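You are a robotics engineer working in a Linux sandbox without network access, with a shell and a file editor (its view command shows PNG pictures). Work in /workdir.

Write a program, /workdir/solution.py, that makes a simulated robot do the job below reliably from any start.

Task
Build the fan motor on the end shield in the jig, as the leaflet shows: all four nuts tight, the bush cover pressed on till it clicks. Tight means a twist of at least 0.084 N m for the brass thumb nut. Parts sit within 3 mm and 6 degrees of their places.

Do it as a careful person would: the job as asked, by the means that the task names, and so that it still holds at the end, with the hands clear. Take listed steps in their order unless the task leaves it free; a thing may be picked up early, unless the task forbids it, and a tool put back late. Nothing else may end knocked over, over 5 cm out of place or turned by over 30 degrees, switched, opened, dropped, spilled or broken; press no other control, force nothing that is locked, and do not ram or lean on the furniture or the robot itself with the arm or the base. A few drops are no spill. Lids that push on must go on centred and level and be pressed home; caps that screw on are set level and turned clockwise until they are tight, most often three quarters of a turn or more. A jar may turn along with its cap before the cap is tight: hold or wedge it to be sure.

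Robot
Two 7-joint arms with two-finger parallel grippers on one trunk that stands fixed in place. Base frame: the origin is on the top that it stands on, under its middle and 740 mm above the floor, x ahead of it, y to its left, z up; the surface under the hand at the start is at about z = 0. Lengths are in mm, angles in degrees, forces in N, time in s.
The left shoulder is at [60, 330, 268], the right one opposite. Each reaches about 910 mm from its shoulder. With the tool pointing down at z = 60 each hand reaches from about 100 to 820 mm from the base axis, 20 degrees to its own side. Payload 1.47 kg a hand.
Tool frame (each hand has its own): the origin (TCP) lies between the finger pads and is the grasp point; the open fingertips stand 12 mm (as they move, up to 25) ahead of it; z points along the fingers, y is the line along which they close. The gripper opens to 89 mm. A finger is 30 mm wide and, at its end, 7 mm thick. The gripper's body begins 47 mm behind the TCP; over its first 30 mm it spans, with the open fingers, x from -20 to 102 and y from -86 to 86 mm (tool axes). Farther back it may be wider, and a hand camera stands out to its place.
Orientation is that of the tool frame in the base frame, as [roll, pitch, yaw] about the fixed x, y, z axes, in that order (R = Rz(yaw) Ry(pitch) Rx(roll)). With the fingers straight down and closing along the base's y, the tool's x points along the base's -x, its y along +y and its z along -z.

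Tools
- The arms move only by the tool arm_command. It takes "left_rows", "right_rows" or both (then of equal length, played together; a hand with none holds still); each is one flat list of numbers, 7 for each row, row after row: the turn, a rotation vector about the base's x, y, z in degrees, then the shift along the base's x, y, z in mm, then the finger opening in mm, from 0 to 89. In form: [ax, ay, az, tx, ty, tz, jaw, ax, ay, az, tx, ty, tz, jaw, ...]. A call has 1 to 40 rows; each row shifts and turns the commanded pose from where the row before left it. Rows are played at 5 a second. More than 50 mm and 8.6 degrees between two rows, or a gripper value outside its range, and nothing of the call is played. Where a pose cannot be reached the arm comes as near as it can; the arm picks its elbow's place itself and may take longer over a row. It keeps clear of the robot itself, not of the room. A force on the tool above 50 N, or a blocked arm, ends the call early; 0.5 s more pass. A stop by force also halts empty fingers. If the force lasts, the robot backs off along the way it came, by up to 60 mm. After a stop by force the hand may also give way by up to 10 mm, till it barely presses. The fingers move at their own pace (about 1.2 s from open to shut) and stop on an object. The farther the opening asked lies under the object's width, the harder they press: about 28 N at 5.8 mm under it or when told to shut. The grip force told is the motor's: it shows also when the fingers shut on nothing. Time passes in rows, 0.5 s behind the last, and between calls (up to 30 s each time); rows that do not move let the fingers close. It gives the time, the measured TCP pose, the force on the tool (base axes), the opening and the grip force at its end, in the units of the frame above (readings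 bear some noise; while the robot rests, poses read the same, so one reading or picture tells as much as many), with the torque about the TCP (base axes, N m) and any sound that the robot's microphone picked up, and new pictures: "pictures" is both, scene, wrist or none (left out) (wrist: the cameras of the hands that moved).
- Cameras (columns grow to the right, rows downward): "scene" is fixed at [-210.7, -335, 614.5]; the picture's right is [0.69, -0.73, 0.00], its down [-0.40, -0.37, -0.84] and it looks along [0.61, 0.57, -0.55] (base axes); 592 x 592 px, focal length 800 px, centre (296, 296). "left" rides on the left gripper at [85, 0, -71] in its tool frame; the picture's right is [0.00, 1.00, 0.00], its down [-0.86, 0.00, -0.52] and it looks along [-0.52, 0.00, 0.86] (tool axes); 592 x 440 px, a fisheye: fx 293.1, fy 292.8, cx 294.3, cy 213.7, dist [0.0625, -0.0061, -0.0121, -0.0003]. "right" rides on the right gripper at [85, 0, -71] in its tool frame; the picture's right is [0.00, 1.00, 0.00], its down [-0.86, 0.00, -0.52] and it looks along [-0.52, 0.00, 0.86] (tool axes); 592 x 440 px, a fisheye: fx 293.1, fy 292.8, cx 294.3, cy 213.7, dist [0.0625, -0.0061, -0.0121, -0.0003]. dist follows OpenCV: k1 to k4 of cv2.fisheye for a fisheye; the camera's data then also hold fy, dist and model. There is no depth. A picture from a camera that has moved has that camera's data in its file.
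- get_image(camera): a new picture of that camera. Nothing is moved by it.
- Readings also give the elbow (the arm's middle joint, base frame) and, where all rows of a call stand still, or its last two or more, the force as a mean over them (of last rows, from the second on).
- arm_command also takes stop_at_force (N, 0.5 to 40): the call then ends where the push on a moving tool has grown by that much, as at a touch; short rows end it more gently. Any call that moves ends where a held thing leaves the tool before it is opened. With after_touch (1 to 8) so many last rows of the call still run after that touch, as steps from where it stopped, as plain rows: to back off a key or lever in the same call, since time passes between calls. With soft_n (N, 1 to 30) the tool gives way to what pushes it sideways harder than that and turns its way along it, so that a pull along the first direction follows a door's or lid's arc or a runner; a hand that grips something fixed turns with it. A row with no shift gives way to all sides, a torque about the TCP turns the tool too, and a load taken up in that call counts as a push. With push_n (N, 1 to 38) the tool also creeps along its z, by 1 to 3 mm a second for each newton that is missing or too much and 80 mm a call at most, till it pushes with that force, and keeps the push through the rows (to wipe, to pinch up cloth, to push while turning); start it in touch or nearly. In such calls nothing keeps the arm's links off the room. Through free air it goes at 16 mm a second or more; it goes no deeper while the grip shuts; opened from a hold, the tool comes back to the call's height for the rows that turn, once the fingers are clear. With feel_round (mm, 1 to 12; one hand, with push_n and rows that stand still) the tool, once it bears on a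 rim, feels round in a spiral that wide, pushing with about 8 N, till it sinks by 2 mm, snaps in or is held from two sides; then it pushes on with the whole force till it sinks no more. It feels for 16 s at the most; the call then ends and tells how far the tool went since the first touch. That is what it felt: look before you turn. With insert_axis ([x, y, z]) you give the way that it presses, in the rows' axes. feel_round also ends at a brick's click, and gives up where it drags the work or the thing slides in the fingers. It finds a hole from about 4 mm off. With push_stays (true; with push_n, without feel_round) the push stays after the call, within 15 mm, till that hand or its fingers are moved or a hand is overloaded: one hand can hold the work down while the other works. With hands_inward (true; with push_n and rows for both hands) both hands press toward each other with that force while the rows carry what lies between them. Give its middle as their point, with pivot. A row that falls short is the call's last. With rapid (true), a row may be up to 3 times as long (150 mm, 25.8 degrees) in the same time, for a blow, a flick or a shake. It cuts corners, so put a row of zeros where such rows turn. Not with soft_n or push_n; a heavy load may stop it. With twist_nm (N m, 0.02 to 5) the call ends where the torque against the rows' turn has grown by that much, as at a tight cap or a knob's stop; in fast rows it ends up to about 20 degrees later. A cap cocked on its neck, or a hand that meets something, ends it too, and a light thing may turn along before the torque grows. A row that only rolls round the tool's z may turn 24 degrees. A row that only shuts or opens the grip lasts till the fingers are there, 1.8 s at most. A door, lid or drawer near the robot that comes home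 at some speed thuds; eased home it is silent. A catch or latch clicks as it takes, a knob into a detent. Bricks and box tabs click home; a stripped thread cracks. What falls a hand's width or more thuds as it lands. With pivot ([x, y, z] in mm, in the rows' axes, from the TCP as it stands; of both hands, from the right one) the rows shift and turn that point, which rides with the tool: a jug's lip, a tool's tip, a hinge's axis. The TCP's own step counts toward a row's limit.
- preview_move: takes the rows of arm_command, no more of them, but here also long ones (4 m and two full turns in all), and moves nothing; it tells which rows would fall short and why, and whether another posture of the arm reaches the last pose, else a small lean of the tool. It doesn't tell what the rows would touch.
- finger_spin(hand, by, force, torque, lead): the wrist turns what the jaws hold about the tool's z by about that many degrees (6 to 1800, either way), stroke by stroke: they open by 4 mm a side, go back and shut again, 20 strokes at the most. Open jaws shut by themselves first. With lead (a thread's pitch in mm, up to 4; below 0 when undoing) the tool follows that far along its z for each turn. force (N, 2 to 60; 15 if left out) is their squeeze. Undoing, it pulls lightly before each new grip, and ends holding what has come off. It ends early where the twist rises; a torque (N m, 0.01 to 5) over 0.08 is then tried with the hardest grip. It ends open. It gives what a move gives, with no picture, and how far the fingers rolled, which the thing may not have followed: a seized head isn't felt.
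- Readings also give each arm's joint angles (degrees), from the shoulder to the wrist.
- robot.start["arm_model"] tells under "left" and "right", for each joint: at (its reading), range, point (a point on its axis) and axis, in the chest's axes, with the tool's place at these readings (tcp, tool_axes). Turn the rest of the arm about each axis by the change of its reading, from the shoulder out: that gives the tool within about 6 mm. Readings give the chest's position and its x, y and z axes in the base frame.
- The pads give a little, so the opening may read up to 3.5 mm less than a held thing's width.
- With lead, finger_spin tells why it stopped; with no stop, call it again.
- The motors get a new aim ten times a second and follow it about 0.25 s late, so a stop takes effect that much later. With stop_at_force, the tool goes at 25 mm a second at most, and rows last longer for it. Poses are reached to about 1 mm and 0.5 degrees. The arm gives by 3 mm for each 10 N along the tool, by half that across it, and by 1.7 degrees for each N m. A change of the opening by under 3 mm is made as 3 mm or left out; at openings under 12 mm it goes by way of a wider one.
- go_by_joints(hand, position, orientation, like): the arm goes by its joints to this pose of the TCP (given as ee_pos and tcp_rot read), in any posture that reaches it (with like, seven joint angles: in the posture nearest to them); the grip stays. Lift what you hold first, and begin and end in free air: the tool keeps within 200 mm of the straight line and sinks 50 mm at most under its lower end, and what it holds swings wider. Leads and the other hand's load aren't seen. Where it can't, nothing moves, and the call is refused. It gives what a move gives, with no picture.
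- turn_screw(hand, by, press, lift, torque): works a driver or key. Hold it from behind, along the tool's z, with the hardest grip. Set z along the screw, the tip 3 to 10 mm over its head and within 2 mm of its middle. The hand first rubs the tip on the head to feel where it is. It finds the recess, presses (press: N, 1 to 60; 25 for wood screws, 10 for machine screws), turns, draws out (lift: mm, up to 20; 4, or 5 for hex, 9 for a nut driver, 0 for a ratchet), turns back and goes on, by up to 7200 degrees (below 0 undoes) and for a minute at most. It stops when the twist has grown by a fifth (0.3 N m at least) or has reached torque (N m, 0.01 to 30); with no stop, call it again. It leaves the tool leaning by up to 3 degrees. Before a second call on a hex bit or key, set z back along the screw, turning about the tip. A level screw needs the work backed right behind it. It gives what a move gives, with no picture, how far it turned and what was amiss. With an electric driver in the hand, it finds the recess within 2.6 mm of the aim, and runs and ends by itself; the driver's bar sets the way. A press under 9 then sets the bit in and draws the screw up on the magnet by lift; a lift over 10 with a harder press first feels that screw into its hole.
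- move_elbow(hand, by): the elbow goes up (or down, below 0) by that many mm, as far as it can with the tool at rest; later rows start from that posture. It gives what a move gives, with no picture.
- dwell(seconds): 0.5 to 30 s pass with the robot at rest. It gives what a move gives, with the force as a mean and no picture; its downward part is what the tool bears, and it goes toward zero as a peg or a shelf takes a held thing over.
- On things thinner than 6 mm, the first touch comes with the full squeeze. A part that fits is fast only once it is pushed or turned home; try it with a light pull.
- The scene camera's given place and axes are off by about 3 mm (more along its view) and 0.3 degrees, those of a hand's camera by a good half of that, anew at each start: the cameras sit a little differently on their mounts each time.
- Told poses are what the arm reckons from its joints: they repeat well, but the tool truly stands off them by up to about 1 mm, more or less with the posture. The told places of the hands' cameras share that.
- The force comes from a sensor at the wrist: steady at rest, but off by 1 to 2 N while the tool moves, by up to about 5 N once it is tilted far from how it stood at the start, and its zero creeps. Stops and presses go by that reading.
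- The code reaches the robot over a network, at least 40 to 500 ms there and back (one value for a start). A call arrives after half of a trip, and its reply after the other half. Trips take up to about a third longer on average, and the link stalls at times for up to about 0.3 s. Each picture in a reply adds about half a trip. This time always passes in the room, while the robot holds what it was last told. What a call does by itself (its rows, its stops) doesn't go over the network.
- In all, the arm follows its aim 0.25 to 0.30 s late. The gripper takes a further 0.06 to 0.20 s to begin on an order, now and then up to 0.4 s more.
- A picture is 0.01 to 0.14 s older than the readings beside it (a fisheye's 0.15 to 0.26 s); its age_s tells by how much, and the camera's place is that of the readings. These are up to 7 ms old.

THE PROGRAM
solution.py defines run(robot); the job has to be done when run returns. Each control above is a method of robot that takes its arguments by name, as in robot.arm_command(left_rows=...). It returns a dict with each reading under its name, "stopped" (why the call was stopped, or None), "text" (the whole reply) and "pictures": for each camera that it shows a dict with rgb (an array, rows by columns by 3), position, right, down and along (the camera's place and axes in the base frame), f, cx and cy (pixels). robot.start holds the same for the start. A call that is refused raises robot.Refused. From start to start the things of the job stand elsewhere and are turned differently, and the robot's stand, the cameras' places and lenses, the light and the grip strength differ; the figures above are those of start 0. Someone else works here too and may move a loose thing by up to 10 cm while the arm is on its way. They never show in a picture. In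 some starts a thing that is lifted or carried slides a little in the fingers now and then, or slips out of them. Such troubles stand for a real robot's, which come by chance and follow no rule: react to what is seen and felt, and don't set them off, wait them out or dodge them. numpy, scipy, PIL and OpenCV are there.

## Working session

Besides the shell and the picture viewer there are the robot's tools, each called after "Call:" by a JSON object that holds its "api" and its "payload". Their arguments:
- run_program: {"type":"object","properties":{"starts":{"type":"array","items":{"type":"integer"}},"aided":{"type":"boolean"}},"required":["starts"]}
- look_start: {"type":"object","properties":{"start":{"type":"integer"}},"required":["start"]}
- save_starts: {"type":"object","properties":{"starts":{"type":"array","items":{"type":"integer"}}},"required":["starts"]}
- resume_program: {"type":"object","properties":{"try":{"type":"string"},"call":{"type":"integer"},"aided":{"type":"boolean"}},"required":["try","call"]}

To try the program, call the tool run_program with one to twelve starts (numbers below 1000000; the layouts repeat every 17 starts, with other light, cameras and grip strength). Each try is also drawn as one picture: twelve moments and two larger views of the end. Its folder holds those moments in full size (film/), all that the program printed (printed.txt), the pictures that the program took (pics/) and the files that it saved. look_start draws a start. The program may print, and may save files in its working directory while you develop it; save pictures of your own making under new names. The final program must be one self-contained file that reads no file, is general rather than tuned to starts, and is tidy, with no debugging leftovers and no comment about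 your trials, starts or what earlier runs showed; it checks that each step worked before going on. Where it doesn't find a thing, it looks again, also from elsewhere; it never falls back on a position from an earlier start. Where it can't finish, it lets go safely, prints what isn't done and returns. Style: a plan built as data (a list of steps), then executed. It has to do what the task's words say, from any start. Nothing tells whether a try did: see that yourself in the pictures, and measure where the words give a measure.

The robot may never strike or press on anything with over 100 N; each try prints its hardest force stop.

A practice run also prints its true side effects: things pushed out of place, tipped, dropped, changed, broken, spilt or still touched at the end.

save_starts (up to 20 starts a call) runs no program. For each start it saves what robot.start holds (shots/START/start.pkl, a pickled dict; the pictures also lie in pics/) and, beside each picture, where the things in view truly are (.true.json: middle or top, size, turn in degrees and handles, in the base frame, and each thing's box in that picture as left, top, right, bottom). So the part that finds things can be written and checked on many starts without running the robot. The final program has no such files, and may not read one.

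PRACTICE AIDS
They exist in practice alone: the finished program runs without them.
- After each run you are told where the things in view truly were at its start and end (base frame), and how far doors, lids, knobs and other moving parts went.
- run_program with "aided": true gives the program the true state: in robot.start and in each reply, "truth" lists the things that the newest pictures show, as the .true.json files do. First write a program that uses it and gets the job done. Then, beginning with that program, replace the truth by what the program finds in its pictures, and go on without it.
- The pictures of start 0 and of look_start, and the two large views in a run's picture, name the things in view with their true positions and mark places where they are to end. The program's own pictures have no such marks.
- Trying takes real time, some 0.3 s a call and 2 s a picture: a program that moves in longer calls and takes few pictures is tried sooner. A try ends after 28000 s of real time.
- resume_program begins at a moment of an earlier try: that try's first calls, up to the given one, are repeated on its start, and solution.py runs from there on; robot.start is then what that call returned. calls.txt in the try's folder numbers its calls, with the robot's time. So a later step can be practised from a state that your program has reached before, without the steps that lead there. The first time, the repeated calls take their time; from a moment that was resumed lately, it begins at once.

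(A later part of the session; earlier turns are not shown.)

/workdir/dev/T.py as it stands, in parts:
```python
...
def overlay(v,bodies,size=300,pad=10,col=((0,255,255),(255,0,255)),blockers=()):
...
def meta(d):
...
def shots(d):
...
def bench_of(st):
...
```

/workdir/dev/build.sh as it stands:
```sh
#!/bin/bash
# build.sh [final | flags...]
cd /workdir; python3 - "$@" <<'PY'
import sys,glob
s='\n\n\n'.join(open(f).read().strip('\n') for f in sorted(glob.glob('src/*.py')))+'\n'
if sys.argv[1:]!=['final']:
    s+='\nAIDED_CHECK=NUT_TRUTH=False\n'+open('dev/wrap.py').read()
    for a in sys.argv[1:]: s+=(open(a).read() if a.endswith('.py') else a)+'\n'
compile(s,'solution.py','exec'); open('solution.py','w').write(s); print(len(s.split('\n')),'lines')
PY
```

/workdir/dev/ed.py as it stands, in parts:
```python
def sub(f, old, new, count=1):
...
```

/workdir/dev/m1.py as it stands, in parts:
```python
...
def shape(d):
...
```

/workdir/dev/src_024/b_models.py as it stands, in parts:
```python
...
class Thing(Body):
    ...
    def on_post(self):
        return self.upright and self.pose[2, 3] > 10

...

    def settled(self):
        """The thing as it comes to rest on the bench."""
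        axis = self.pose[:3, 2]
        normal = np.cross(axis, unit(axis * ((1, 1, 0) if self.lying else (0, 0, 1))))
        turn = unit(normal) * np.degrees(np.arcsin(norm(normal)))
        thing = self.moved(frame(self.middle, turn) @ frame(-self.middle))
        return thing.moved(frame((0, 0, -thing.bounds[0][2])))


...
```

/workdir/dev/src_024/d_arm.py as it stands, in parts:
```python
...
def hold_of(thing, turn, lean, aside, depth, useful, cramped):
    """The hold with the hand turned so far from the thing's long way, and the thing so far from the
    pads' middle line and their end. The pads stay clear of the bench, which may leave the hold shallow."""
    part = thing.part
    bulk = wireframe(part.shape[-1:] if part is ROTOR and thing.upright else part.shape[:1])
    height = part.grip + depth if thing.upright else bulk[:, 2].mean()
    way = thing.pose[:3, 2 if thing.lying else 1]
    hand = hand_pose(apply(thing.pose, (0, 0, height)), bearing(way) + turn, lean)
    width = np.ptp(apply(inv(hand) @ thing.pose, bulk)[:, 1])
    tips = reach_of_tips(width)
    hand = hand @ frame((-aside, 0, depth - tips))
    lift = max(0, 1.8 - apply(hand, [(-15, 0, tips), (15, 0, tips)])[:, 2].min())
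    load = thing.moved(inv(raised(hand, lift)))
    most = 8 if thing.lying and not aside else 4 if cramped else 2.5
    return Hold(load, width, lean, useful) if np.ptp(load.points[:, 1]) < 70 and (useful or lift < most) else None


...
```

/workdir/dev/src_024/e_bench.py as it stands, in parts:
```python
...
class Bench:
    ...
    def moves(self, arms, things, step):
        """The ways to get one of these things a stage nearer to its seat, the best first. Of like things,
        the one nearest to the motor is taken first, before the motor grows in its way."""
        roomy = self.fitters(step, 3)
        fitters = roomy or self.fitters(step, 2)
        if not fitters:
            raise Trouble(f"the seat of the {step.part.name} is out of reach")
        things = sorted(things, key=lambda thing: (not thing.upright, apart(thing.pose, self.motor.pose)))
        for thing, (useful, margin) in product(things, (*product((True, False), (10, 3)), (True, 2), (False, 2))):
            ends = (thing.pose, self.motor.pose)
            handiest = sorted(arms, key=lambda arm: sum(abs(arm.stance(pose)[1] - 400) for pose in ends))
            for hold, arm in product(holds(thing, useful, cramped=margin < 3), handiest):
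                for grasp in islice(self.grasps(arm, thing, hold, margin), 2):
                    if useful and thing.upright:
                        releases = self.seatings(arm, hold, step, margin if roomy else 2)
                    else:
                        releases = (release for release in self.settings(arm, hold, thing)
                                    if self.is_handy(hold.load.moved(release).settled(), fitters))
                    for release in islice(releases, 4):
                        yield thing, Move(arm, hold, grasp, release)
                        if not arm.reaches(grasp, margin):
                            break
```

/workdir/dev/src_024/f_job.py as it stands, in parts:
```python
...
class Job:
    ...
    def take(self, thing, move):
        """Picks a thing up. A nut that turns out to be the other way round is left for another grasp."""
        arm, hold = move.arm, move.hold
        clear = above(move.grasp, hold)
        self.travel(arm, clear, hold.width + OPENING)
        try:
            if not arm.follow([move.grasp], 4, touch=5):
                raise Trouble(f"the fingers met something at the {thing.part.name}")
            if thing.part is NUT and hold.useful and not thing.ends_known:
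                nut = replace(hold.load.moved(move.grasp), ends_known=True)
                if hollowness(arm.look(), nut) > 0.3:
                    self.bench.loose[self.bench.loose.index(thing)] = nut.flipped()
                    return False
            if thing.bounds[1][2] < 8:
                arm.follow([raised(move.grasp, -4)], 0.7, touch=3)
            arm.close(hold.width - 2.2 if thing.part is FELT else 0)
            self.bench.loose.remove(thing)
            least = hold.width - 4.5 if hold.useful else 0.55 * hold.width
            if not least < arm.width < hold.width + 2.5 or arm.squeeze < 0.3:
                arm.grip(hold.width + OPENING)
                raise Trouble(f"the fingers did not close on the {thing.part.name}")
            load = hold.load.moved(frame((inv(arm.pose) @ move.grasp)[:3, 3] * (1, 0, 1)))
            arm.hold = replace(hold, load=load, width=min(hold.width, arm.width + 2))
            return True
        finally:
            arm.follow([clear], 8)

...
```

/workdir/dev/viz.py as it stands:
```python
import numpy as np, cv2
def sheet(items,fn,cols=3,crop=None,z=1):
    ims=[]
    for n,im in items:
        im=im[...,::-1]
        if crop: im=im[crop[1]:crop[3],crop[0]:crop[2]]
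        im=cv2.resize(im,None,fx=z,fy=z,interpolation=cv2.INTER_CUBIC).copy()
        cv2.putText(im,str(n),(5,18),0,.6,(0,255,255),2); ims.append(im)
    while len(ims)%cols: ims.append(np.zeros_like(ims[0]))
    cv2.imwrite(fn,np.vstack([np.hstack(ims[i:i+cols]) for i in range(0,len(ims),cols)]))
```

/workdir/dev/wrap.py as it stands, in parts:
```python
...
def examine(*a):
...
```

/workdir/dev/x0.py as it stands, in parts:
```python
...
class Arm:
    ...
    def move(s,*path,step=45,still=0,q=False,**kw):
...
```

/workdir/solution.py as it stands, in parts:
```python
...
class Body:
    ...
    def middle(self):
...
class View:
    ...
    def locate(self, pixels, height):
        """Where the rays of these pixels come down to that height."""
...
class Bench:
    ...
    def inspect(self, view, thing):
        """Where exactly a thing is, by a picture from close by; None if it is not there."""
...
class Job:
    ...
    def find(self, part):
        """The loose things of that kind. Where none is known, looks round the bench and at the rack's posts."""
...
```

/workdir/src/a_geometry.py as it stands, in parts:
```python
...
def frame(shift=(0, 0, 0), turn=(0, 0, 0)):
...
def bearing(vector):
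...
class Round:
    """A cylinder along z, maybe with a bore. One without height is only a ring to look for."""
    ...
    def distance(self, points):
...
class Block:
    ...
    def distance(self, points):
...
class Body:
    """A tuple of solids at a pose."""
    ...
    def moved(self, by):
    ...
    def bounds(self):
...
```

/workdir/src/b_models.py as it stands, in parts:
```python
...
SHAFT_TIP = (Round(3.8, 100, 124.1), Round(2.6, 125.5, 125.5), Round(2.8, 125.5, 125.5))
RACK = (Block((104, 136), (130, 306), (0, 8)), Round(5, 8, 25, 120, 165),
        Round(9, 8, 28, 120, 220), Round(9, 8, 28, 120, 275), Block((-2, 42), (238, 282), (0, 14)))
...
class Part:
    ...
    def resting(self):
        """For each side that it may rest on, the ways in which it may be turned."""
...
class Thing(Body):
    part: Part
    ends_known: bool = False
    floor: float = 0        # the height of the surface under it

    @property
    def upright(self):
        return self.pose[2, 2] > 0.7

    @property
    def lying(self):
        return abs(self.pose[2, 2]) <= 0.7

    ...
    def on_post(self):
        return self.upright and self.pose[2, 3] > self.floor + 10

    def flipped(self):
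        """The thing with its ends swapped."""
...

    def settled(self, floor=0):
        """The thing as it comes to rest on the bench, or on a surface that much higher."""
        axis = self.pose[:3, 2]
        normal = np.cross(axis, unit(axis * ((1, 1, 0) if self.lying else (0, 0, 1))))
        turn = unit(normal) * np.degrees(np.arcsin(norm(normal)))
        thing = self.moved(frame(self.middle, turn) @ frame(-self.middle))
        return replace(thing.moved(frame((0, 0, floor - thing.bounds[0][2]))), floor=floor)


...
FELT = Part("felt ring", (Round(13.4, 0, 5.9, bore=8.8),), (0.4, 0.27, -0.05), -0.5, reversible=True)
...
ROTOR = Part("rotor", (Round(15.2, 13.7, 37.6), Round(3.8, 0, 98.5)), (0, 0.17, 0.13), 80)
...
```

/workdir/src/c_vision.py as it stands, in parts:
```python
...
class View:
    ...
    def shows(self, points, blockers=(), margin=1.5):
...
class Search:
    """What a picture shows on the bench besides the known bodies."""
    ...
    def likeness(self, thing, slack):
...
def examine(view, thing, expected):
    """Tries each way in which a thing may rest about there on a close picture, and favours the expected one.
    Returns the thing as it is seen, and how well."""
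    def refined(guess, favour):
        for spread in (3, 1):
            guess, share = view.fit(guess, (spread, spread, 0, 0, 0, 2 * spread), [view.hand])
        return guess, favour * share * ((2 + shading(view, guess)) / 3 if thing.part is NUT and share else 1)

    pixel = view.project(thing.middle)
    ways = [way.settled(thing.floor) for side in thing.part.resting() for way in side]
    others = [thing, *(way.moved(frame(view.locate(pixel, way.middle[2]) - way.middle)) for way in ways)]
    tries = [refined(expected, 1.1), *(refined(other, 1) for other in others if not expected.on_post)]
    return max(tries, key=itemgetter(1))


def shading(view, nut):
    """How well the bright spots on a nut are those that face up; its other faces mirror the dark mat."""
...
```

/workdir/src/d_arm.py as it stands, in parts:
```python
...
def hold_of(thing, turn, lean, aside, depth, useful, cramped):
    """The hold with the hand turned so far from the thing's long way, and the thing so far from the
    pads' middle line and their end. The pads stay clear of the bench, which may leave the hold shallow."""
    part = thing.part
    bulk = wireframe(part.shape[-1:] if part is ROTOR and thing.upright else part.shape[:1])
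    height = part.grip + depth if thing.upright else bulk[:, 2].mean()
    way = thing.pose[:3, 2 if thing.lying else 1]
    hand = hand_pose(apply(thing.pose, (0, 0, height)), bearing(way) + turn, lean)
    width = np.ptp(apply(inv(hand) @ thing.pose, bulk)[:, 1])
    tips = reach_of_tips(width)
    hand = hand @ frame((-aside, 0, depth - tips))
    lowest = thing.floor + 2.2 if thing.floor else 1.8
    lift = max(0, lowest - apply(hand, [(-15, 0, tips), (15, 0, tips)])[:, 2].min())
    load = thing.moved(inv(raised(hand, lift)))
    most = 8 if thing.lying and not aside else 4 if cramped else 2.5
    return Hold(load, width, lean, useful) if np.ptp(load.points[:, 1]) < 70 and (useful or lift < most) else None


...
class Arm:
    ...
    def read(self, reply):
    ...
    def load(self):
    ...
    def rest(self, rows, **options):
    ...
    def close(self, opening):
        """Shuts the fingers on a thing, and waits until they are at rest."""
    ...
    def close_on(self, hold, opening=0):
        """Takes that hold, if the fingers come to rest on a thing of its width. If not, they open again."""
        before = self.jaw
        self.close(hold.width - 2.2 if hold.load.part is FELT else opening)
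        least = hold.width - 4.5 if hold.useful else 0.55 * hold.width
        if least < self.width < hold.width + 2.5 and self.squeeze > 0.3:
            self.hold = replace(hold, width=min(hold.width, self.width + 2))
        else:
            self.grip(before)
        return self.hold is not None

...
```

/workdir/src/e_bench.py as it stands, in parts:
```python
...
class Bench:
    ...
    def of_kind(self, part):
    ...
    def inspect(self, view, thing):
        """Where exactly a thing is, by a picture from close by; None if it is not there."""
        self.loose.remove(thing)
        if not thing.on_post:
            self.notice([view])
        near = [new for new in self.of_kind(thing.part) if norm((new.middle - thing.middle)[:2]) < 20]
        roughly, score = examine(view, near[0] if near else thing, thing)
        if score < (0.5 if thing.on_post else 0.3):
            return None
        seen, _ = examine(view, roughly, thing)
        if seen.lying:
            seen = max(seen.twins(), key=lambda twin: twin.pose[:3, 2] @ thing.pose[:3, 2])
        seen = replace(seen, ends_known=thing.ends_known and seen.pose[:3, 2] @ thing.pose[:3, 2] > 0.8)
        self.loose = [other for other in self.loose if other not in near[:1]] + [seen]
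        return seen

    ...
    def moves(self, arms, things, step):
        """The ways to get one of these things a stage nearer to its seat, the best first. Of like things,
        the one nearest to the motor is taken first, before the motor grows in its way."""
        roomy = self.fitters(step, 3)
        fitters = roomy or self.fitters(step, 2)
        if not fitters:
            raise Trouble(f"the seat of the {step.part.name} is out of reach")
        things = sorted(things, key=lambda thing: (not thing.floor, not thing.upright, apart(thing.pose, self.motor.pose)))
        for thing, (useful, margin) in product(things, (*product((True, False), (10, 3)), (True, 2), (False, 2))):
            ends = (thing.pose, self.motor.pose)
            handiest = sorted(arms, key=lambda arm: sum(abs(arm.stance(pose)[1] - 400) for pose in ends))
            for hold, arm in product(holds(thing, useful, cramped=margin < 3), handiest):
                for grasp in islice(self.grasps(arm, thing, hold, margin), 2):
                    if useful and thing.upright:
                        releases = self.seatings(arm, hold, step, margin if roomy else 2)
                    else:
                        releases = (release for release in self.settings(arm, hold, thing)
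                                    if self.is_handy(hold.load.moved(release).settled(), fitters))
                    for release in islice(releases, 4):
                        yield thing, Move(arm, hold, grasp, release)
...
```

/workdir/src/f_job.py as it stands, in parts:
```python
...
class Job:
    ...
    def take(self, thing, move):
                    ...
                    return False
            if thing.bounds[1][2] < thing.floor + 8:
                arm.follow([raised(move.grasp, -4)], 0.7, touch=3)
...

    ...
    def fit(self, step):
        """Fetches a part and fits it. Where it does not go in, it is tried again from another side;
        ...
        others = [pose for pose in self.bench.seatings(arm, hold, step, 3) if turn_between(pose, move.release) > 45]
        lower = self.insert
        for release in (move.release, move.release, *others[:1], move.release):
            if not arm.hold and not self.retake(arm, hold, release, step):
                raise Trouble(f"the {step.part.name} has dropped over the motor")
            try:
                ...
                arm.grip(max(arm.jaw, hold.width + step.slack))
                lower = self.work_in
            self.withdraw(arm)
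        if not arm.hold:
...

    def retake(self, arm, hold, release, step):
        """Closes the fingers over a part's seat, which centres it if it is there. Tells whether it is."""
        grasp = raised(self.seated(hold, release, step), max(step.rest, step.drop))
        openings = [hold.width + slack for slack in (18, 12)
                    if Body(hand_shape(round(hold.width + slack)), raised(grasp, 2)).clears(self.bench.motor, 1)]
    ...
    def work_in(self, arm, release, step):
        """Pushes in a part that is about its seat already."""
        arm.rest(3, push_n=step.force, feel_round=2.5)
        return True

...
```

```bash
cd /workdir/dev; cat > t_rot.py <<'E'
from T import *
S=shots('/workdir/runs/026_start26'); ims=[]
for m in S:
    if m['n'] in (214,233):
        v=m['view']; b=bench_of(m['state']); t=b.of_kind(ROTOR)[0]
        s=Search(v,[*b.room,b.motor,*b.rings])
        for g in (t,t.flipped()):
            r,sc=examine(v,g,g); print(m['n'],r.middle,r.pose[:3,2],sc, s.likeness(r,3)[0])
            ims.append(overlay(v,[r],size=380,pad=60))
cv2.imwrite('/tmp/o.png',np.vstack([np.hstack(ims[:2]),np.hstack(ims[2:])])[...,::-1])
for m in S[:14]:
    v=m['view']; p=np.array([404,269,15.]); print(m['n'],m['tag'],v.shows(p[None],[v.hand]),norm(v.eye-p).round())
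E
OMP_NUM_THREADS=1 python3 t_rot.py
```

```text
214 [364.56 298.26  15.19] [-0.8   0.59  0.  ] 0.4346790775328382 0.5373120010825964
214 [402.43 270.25  15.19] [ 0.81 -0.59  0.  ] 0.5818489353291206 0.7294490188848675
233 [198.81 164.58  15.19] [0.85 0.53 0.  ] 0.45574134929129023 0.48695780001008965
233 [159.55 139.35  15.19] [-0.84 -0.54  0.  ] 0.5725980120264541 0.8000791314934999
6 survey [ True] 519.0
8 survey [ True] 380.0
10 survey [False] 439.0
12 survey [ True] 623.0
25 survey [ True] 473.0
31 survey [ True] 386.0
35 survey [ True] 356.0
39 survey [False] 276.0
47 survey [ True] 907.0
53 survey [ True] 341.0
57 survey [False] 273.0
61 survey [ True] 334.0
72 fetch [ True] 281.0
80 insert [False] 348.0
```

View /tmp/o.png

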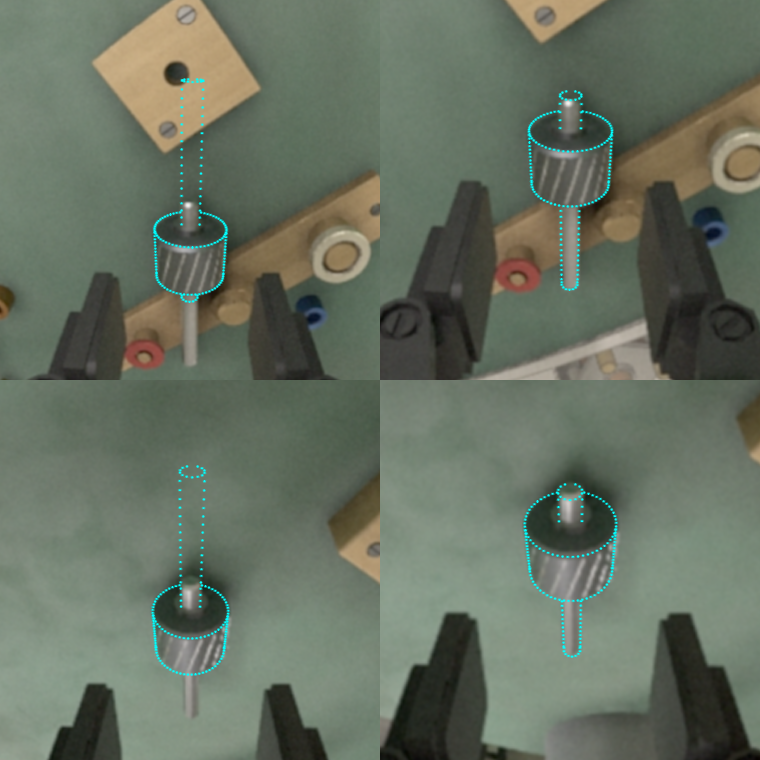

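```bash
cd /workdir/dev; cat > t_rot2.py <<'E'
from T import *
import re
k=int(sys.argv[1])
for d in sorted(glob.glob('/workdir/runs/02[0246]_start*'))[k::2]:
    log=open(d+'/log.txt').read().split('\n'); ns=[]
    for i,l in enumerate(log):
        if l.startswith(' INSPECT rotor') and '-> rotor' in l:
            mm=re.search(r'-> rotor@\[([^\]]*)\] ax\[([^\]]*)\]',l); ax=np.array(eval('['+mm[2]+']'))
            if abs(ax[2])<.5: ns.append((int(log[i-1].split()[1]),np.array(mm[1].split(),float),ax))
    if not ns: continue
    for m in shots(d):
        for n,mid,ax in ns:
            if m['n']!=n: continue
            v=m['view']; t=Thing(ROTOR.shape,frame(mid,(0,0,bearing(ax)))@frame(turn=(0,90,0))@frame((0,0,-49.25)),ROTOR)
            out=[]
            for g in (t,t.flipped()):
                for sp in (3,1): g,sh=v.fit(g,(sp,sp,0,0,0,2*sp),[v.hand])
                tip=v.fit(Body((Round(3.8,55,98.5),),g.pose),(.5,.5,0,0,0,1),[v.hand,Body(g.shape[:1],g.pose)])[1]
                out+=[sh,tip]
            print(d[-12:],n,np.array(out),'ratio %.2f'%(out[0]/out[2]),flush=True)
E
export OMP_NUM_THREADS=1; (python3 t_rot2.py 0 > /tmp/r0 & python3 t_rot2.py 1 > /tmp/r1; wait); cat /tmp/r0 /tmp/r1 | sort -k8 -n | awk '{print}' | sort -t' ' -k1,1 | awk '{print $NF, $0}' | sort -n | cut -d' ' -f2- | (head -22; echo ...; tail -5)
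```

```text
022_start206 222 [0.68 0.46 0.61 0.4 ] ratio 1.12
022_start214 225 [0.61 0.38 0.54 0.06] ratio 1.14
022_start214 275 [0.67 0.49 0.58 0.04] ratio 1.15
022_start208 190 [0.64 0.41 0.55 0.05] ratio 1.18
022_start213 264 [0.76 0.75 0.59 0.03] ratio 1.30
022_start214 206 [0.63 0.71 0.45 0.05] ratio 1.40
022_start213 245 [0.53 0.63 0.38 0.07] ratio 1.41
022_start214 231 [0.61 0.77 0.41 0.06] ratio 1.48
...Traceback (most recent call last):
  File "/workdir/dev/t_rot2.py", line 5, in <module>
    log=open(d+'/log.txt').read().split('\n'); ns=[]
        ~~~~^^^^^^^^^^^^^^
FileNotFoundError: [Errno 2] No such file or directory: '/workdir/runs/024_start340/log.txt'
Traceback (most recent call last):
  File "/workdir/dev/t_rot2.py", line 5, in <module>
    log=open(d+'/log.txt').read().split('\n'); ns=[]
        ~~~~^^^^^^^^^^^^^^
FileNotFoundError: [Errno 2] No such file or directory: '/workdir/runs/024_start341/log.txt'
```

```bash
cd /workdir/dev; sed -i "s#glob.glob('/workdir/runs/02\[0246\]_start\*')#[os.path.dirname(f) for f in glob.glob('/workdir/runs/0[12]*_start*/meta.pkl')]#" t_rot2.py; sed -i 's/if not ns: continue/if not ns or not os.path.isdir(d+"\/pics"): continue/' t_rot2.py; export OMP_NUM_THREADS=1; (python3 t_rot2.py 0 > /tmp/r0 & python3 t_rot2.py 1 > /tmp/r1; wait); cat /tmp/r0 /tmp/r1 | awk '{print $NF, $0}' | sort -n | cut -d' ' -f2- > /tmp/r; wc -l /tmp/r; head -40 /tmp/r; df -h /workdir | tail -1
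```

```text
26 /tmp/r
/016_start61 231 [0.3  0.06 0.45 0.57] ratio 0.67
/017_start77 227 [0.35 0.07 0.49 0.55] ratio 0.71
/026_start26 214 [0.4  0.11 0.53 0.56] ratio 0.75
/026_start26 233 [0.4  0.13 0.52 0.5 ] ratio 0.77
/017_start77 255 [0.42 0.1  0.48 0.47] ratio 0.87
/026_start19 195 [0.62 0.46 0.65 0.42] ratio 0.95
/017_start70 234 [0.61 0.42 0.61 0.45] ratio 1.00
s/015_start2 246 [0.64 0.4  0.63 0.4 ] ratio 1.03
022_start206 222 [0.68 0.46 0.61 0.4 ] ratio 1.12
/026_start27 207 [0.62 0.5  0.55 0.04] ratio 1.13
022_start214 225 [0.61 0.38 0.54 0.06] ratio 1.14
s/015_start9 209 [0.58 0.48 0.51 0.1 ] ratio 1.14
022_start214 275 [0.67 0.49 0.58 0.04] ratio 1.15
s/016_start4 176 [0.69 0.44 0.6  0.14] ratio 1.15
/016_start61 213 [0.53 0.38 0.45 0.01] ratio 1.17
/016_start61 264 [0.56 0.4  0.48 0.02] ratio 1.18
022_start208 190 [0.64 0.41 0.55 0.05] ratio 1.18
s/015_start9 188 [0.54 0.62 0.43 0.1 ] ratio 1.24
/017_start77 334 [0.56 0.48 0.45 0.01] ratio 1.26
/026_start27 188 [0.65 0.55 0.52 0.05] ratio 1.26
022_start213 264 [0.76 0.75 0.59 0.03] ratio 1.30
/026_start27 172 [0.59 0.53 0.44 0.02] ratio 1.33
022_start214 206 [0.63 0.71 0.45 0.05] ratio 1.40
/016_start61 191 [0.52 0.46 0.37 0.02] ratio 1.41
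022_start213 245 [0.53 0.63 0.38 0.07] ratio 1.41
022_start214 231 [0.61 0.77 0.41 0.06] ratio 1.48
/dev/vda        252G  5.8G   76G   8% /
```

```bash
cd /workdir/dev; cat > t_rot3.py <<'E'
from T import *
import re
ims=[]
for d,n in (('016_start61',231),('017_start77',227),('017_start77',255),('026_start19',195),('017_start70',234),('022_start206',222)):
    d='/workdir/runs/'+d; log=open(d+'/log.txt').read().split('\n')
    for i,l in enumerate(log):
        if l.startswith(' INSPECT rotor') and '-> rotor' in l and int(log[i-1].split()[1])==n:
            mm=re.search(r'-> rotor@\[([^\]]*)\] ax\[([^\]]*)\]',l); ax=np.array(eval('['+mm[2]+']')); mid=np.array(mm[1].split(),float); print(l)
    m=[m for m in shots(d) if m['n']==n][0]
    t=Thing(ROTOR.shape,frame(mid,(0,0,bearing(ax)))@frame(turn=(0,90,0))@frame((0,0,-49.25)),ROTOR)
    ims.append(overlay(m['view'],[t,t.flipped()],size=380,pad=20))
cv2.imwrite('/tmp/o.png',np.vstack([np.hstack(ims[:3]),np.hstack(ims[3:])])[...,::-1])
E
OMP_NUM_THREADS=1 python3 t_rot3.py
```

```text
 INSPECT rotor@[386.4  26.7  15.2] ax[-0.1, 1.0, 0.0] yaw95 -> rotor@[377.1  25.6  15.2] ax[0.1, 0.99, 0.0] yaw84 score 0.39 TRUE [374.0, -22.0, 16.0] yaw 178.0 tilt 90 z [-6.0, 38.0]
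 INSPECT rotor@[366.4 295.   15.2] ax[-0.83, 0.56, 0.0] yaw146 -> rotor@[366.4 297.6  15.2] ax[-0.8, 0.6, 0.0] yaw143 score 0.40 TRUE [404.0, 268.0, 15.0] yaw 53.0 tilt 90 z [-3.0, 34.0]
 INSPECT rotor@[201.1 165.4  15.2] ax[0.83, 0.55, 0.0] yaw-57 -> rotor@[199.3 164.5  15.2] ax[0.84, 0.54, 0.0] yaw-57 score 0.52 TRUE [161.0, 140.0, 15.0] yaw -57.0 tilt 90 z [-3.0, 34.0]
 INSPECT rotor@[338.8 227.7  15.2] ax[0.03, -1.0, 0.0] yaw-88 -> rotor@[338.4 227.3  15.2] ax[0.0, -1.0, 0.0] yaw-90 score 0.68 TRUE [339.0, 226.0, 15.0] yaw -179.0 tilt 90 z [-6.0, 37.0]
 INSPECT rotor@[339.5 227.6  15.2] ax[0.02, -1.0, 0.0] yaw-89 -> rotor@[338.1 226.4  15.2] ax[-0.01, -1.0, 0.0] yaw-90 score 0.68 TRUE [339.0, 226.0, 15.0] yaw -179.0 tilt 90 z [-6.0, 37.0]
 INSPECT rotor@[338.  226.6  15.2] ax[-0.01, -1.0, 0.0] yaw-91 -> rotor@[338.6 227.4  15.2] ax[0.01, -1.0, 0.0] yaw-89 score 0.75 
```

View /tmp/o.png

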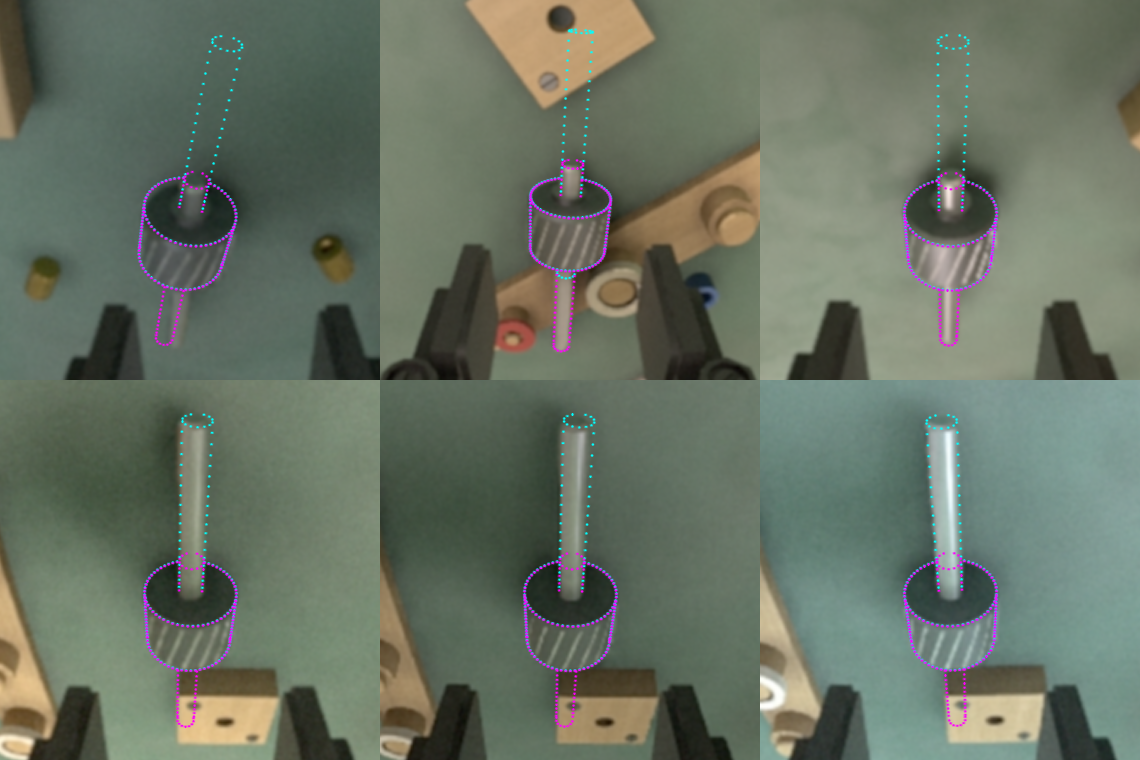

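```bash
cd /workdir; cp -r src dev/src_026; cat dev/ed.py; cat > /tmp/e1.py <<'E'
exec(open('/workdir/dev/ed.py').read())
# rotor direction
sub(C,'''    ways = [way.settled(thing.floor) for side in thing.part.resting() for way in side]
''','''    ways = [way for side in thing.part.resting() for way in side]
''')
sub(C,'''    return max(tries, key=itemgetter(1))


def shading''','''    seen, score = max(tries, key=itemgetter(1))
    if seen.part is ROTOR and seen.lying:
        turned, turned_score = refined(seen.flipped(), 1)
        if shaft_share(view, turned) > 2 * shaft_share(view, seen):
            return turned, turned_score
    return seen, score


def shaft_share(view, rotor):
    """How much is seen of the long end of a rotor's shaft, which tells which way round it lies."""
    cage = Body(rotor.shape[:1], rotor.pose)
    return view.fit(Body(LONG_END, rotor.pose), (0.5, 0.5, 0, 0, 0, 1), [view.hand, cage])[1]


def shading''')
sub(B,'''RACK = (''','''LONG_END = (Round(3.8, 55, 98.5),)
RACK = (''')
sub(E,'''if norm((new.middle - thing.middle)[:2]) < 20]''','''if new.distance(thing.middle) < 12]''')
# no floor
sub(B,'''    floor: float = 0        # the height of the surface under it
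''','')
sub(B,'self.pose[2, 3] > self.floor + 10','self.pose[2, 3] > 10')
sub(B,'''    def settled(self, floor=0):
        """The thing as it comes to rest on the bench, or on a surface that much higher."""''','''    def settled(self):
        """The thing as it comes to rest on the bench."""''')
sub(B,'''        return replace(thing.moved(frame((0, 0, floor - thing.bounds[0][2]))), floor=floor)''','''        return thing.moved(frame((0, 0, -thing.bounds[0][2])))''')
sub(D,'''    lowest = thing.floor + 2.2 if thing.floor else 1.8
    lift = max(0, lowest - apply''','''    lift = max(0, 1.8 - apply''')
sub(E,'(not thing.floor, not thing.upright,','(not thing.upright,')
sub(F,'thing.bounds[1][2] < thing.floor + 8','thing.bounds[1][2] < 8')
# felt pinched on its post
sub(D,'''        """Takes that hold, if the fingers come to rest on a thing of its width. If not, they open again."""
        before = self.jaw
        self.close(hold.width - 2.2 if hold.load.part is FELT else opening)
        least = hold.width - 4.5 if hold.useful else 0.55 * hold.width
        if least < self.width < hold.width + 2.5 and self.squeeze > 0.3:''','''        """Takes that hold, if the fingers come to rest on a thing of its width. If not, they open again.
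        A felt ring is held lightly, as a hard squeeze pinches it to what it sits round."""
        before = self.jaw
        opening, hardest = (hold.width - 2.2, 17) if hold.load.part is FELT else (opening, np.inf)
        self.close(opening)
        least = hold.width - 4.5 if hold.useful else 0.55 * hold.width
        if least < self.width < hold.width + 2.5 and 0.3 < self.squeeze < hardest:''')
# retake
sub(F,'''        lower = self.insert
        for release in (move.release, move.release, *others[:1], move.release):
''','''        for release in (move.release, move.release, *others[:1], move.release):
            lower = self.insert if arm.hold else self.work_in
''')
sub(F,'''                lower = self.work_in
''','')
sub(F,'max(step.rest, step.drop))\n        openings','max(step.rest, 0.8 * step.drop))\n        openings')
sub(F,'''        """Pushes in a part that is about its seat already."""
        arm.rest(3, push_n=step.force, feel_round=2.5)
''','''        """Pushes in a part that is about its seat already, unless it is one that falls into it."""
        if not step.drop:
            arm.rest(3, push_n=step.force, feel_round=2.5)
''')
E
python3 /tmp/e1.py; grep -n floor src/*.py; diff dev/src_024/b_models.py src/b_models.py; diff dev/src_024/c_vision.py src/c_vision.py; diff dev/src_024/e_bench.py src/e_bench.py; awk 'length>120' src/*.py; grep -n "floor" dev/wrap.py dev/dry.py
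```

```text
def sub(f, old, new, count=1):
    s=open(f).read(); assert old in s, (f, old[:60]); open(f,'w').write(s.replace(old,new,count))
def between(f, a, b, new):
    s=open(f).read(); i=s.index(a); j=s.index(b,i+1); open(f,'w').write(s[:i]+new+s[j:])
A,B,C,D,E,F=[f'/workdir/src/{n}.py' for n in 'a_geometry b_models c_vision d_arm e_bench f_job'.split()]
src/c_vision.py:157:        corner = np.floor(pixels.min(0)).astype(int) - 6
40a41
> LONG_END = (Round(3.8, 55, 98.5),)
308,309c308,309
<     others = [thing, *(way.moved(frame(view.locate(pixel, way.middle[2]) - way.middle))
<                        for ways in thing.part.resting() for way in ways)]
---
>     ways = [way for side in thing.part.resting() for way in side]
>     others = [thing, *(way.moved(frame(view.locate(pixel, way.middle[2]) - way.middle)) for way in ways)]
311c311,322
<     return max(tries, key=itemgetter(1))
---
>     seen, score = max(tries, key=itemgetter(1))
>     if seen.part is ROTOR and seen.lying:
>         turned, turned_score = refined(seen.flipped(), 1)
>         if shaft_share(view, turned) > 2 * shaft_share(view, seen):
>             return turned, turned_score
>     return seen, score
> 
> 
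> def shaft_share(view, rotor):
>     """How much is seen of the long end of a rotor's shaft, which tells which way round it lies."""
>     cage = Body(rotor.shape[:1], rotor.pose)
>     return view.fit(Body(LONG_END, rotor.pose), (0.5, 0.5, 0, 0, 0, 1), [view.hand, cage])[1]
60c60
<         near = [new for new in self.of_kind(thing.part) if norm((new.middle - thing.middle)[:2]) < 20]
---
>         near = [new for new in self.of_kind(thing.part) if new.distance(thing.middle) < 12]
```

```bash
cd /workdir; python3 - <<'E'
exec(open('/workdir/dev/ed.py').read())
sub(C,'if shaft_share(view, turned) > 2 * shaft_share(view, seen):','if shaft_share(view, turned) > shaft_share(view, seen) + 0.2:')
sub(C,'''    ways = [way for side in thing.part.resting() for way in side]
    others = [thing, *(way.moved(frame(view.locate(pixel, way.middle[2]) - way.middle)) for way in ways)]
''','''    others = [thing, *(way.moved(frame(view.locate(pixel, way.middle[2]) - way.middle))
                       for ways in thing.part.resting() for way in ways)]
''')
E
cd dev; cat > t_rot4.py <<'E'
from T import *
import re
k=int(sys.argv[1])
for d in sorted([os.path.dirname(f) for f in glob.glob('/workdir/runs/0[12]*_start*/meta.pkl')])[k::2]:
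    log=open(d+'/log.txt').read().split('\n'); ns=[]
    for i,l in enumerate(log):
        if l.startswith(' INSPECT rotor') and '-> rotor' in l:
            mm=re.search(r'-> rotor@\[([^\]]*)\] ax\[([^\]]*)\]',l); ax=np.array(eval('['+mm[2]+']'))
            if abs(ax[2])<.5: ns.append((int(log[i-1].split()[1]),np.array(mm[1].split(),float),ax,l[l.find('TRUE'):]))
    if not ns or not os.path.isdir(d+'/pics'): continue
    for m in shots(d):
        for n,mid,ax,tr in ns:
            if m['n']!=n: continue
            b=bench_of(m['state']); t=min(b.of_kind(ROTOR),key=lambda t:norm(t.middle-mid))
            r=b.inspect(m['view'],t)
            print(d[-12:],n,mid,'->',r and r.middle,'FLIP' if r and r.pose[:3,2]@ax<0 else '',len(b.of_kind(ROTOR)),tr[:28],flush=True)
E
export OMP_NUM_THREADS=1; (python3 t_rot4.py 0 > /tmp/r0 & python3 t_rot4.py 1 > /tmp/r1; wait); cat /tmp/r0 /tmp/r1 | sort; cd ..; dev/build.sh final; python3 -m pyflakes solution.py 2>/dev/null; wc -l solution.py
```

```text
/016_start61 191 [405.1  71.4  15.2] -> [405.08  71.44  15.19]  1 TRUE [406.0, 71.0, 15.0] yaw
/016_start61 213 [389.6 -13.5  15.2] -> [389.63 -13.45  15.19]  1 TRUE [390.0, -14.0, 15.0] ya
/016_start61 231 [377.1  25.6  15.2] -> [373.73 -24.63  15.19] FLIP 1 TRUE [374.0, -22.0, 16.0] ya
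/016_start61 264 [377.1   0.9  15.2] -> [377.05   0.9   15.19]  1 TRUE [378.0, 0.0, 16.0] yaw 
/017_start70 234 [338.1 226.4  15.2] -> [338.12 226.39  15.19]  1 TRUE [339.0, 226.0, 15.0] ya
/017_start77 227 [366.4 297.6  15.2] -> [404.14 268.97  15.19] FLIP 1 TRUE [404.0, 268.0, 15.0] ya
/017_start77 255 [199.3 164.5  15.2] -> [159.8  138.86  15.19] FLIP 1 TRUE [161.0, 140.0, 15.0] ya
/017_start77 334 [ 453.3 -251.1   15.2] -> [ 453.32 -251.06   15.19]  1 TRUE [453.0, -252.0, 16.0] y
/026_start19 195 [338.4 227.3  15.2] -> [338.36 227.25  15.19]  1 TRUE [339.0, 226.0, 15.0] ya
/026_start26 214 [364.6 298.3  15.2] -> [402.43 270.25  15.19] FLIP 1 TRUE [404.0, 269.0, 15.0] ya
/026_start26 233 [198.8 164.6  15.2] -> [159.55 139.35  15.19] FLIP 1 TRUE [161.0, 140.0, 15.0] ya
/026_start27 172 [405.8  70.4  15.2] -> [405.78  70.4   15.19]  1 TRUE [406.0, 71.0, 15.0] yaw
/026_start27 188 [389.1 -12.5  15.2] -> [389.06 -12.51  15.19]  1 TRUE [389.0, -14.0, 15.0] ya
/026_start27 207 [387.1 -13.4  15.2] -> [387.13 -13.36  15.19]  1 TRUE [387.0, -14.0, 15.0] ya
022_start206 222 [338.6 227.4  15.2] -> [338.62 227.4   15.19]  1  
022_start208 190 [421.  327.5  15.2] -> [420.98 327.47  15.19]  1  
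022_start213 245 [404.  268.3  15.2] -> [403.99 268.35  15.19]  1  
022_start213 264 [365.3 452.9  15.2] -> [365.3  452.91  15.19]  1  
022_start214 206 [405.2  70.6  15.2] -> [405.15  70.58  15.19]  1  
022_start214 225 [389.6 -13.   15.2] -> [389.62 -12.96  15.19]  1  
022_start214 231 [389.4 -13.2  15.2] -> [389.43 -13.19  15.19]  1  
022_start214 275 [ 356.8 -100.3   15.2] -> [ 356.79 -100.29   15.19]  1  
s/015_start2 246 [338.7 227.   15.2] -> [338.74 227.02  15.19]  1 TRUE [339.0, 226.0, 15.0] ya
s/015_start9 188 [404.  269.   15.2] -> [404.03 268.96  15.19]  1 TRUE [404.0, 268.0, 15.0] ya
s/015_start9 209 [354.6 186.4  15.2] -> [354.64 186.36  15.19]  1 TRUE [355.0, 186.0, 15.0] ya
s/016_start4 176 [420.1 328.4  15.2] -> [420.13 328.39  15.19]  1 TRUE [420.0, 327.0, 16.0] ya
1609 lines
1608 solution.py
```

```bash
cd /workdir/dev; export OMP_NUM_THREADS=1; (timeout 250 python3 dry.py 9 7 > /tmp/d0 2>&1 & timeout 250 python3 dry.py 10 16 > /tmp/d1 2>&1; wait); grep -c . /tmp/d0 /tmp/d1; grep '!!\|Error' /tmp/d0 /tmp/d1; tail -3 /tmp/d0; cd ..; python3 -c "import ast;ast.parse(open('solution.py').read())"; cp solution.py dev/solution_027.py; cp -r src dev/src_027
```

```text
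/tmp/d0:2
/tmp/d1:2
L9 homes 45 -59 | felt  l SHIFT [-6, 371, 44, 36, 0]>[-26, 290, 26, 0, 0] | stato l SHIFT [-65, 182, 35, 18, -10]>[-66, 283, 35, 0, -10] | rotor l SHIFT [-8, 328, 35, -29, 0]>[-31, 268, 35, -115, 0] | rotor l use [-32, 266, 31, -114, -20]>[8, 472, 31, -62, 70] | cpu 11 rows 990 hops 139
L7 homes 59 -45 | front l SHIFT [-24, 170, 32, 14, -10]>[46, 293, 32, 0, -10] | nut l SHIFT [-75, 563, 29, 86, -10]>[-74, 528, 29, 45, -10] | cover l SHIFT [-56, 173, 32, 6, -10]>[-66, 283, 32, 0, -10] | cpu 8 rows 919 hops 139
```

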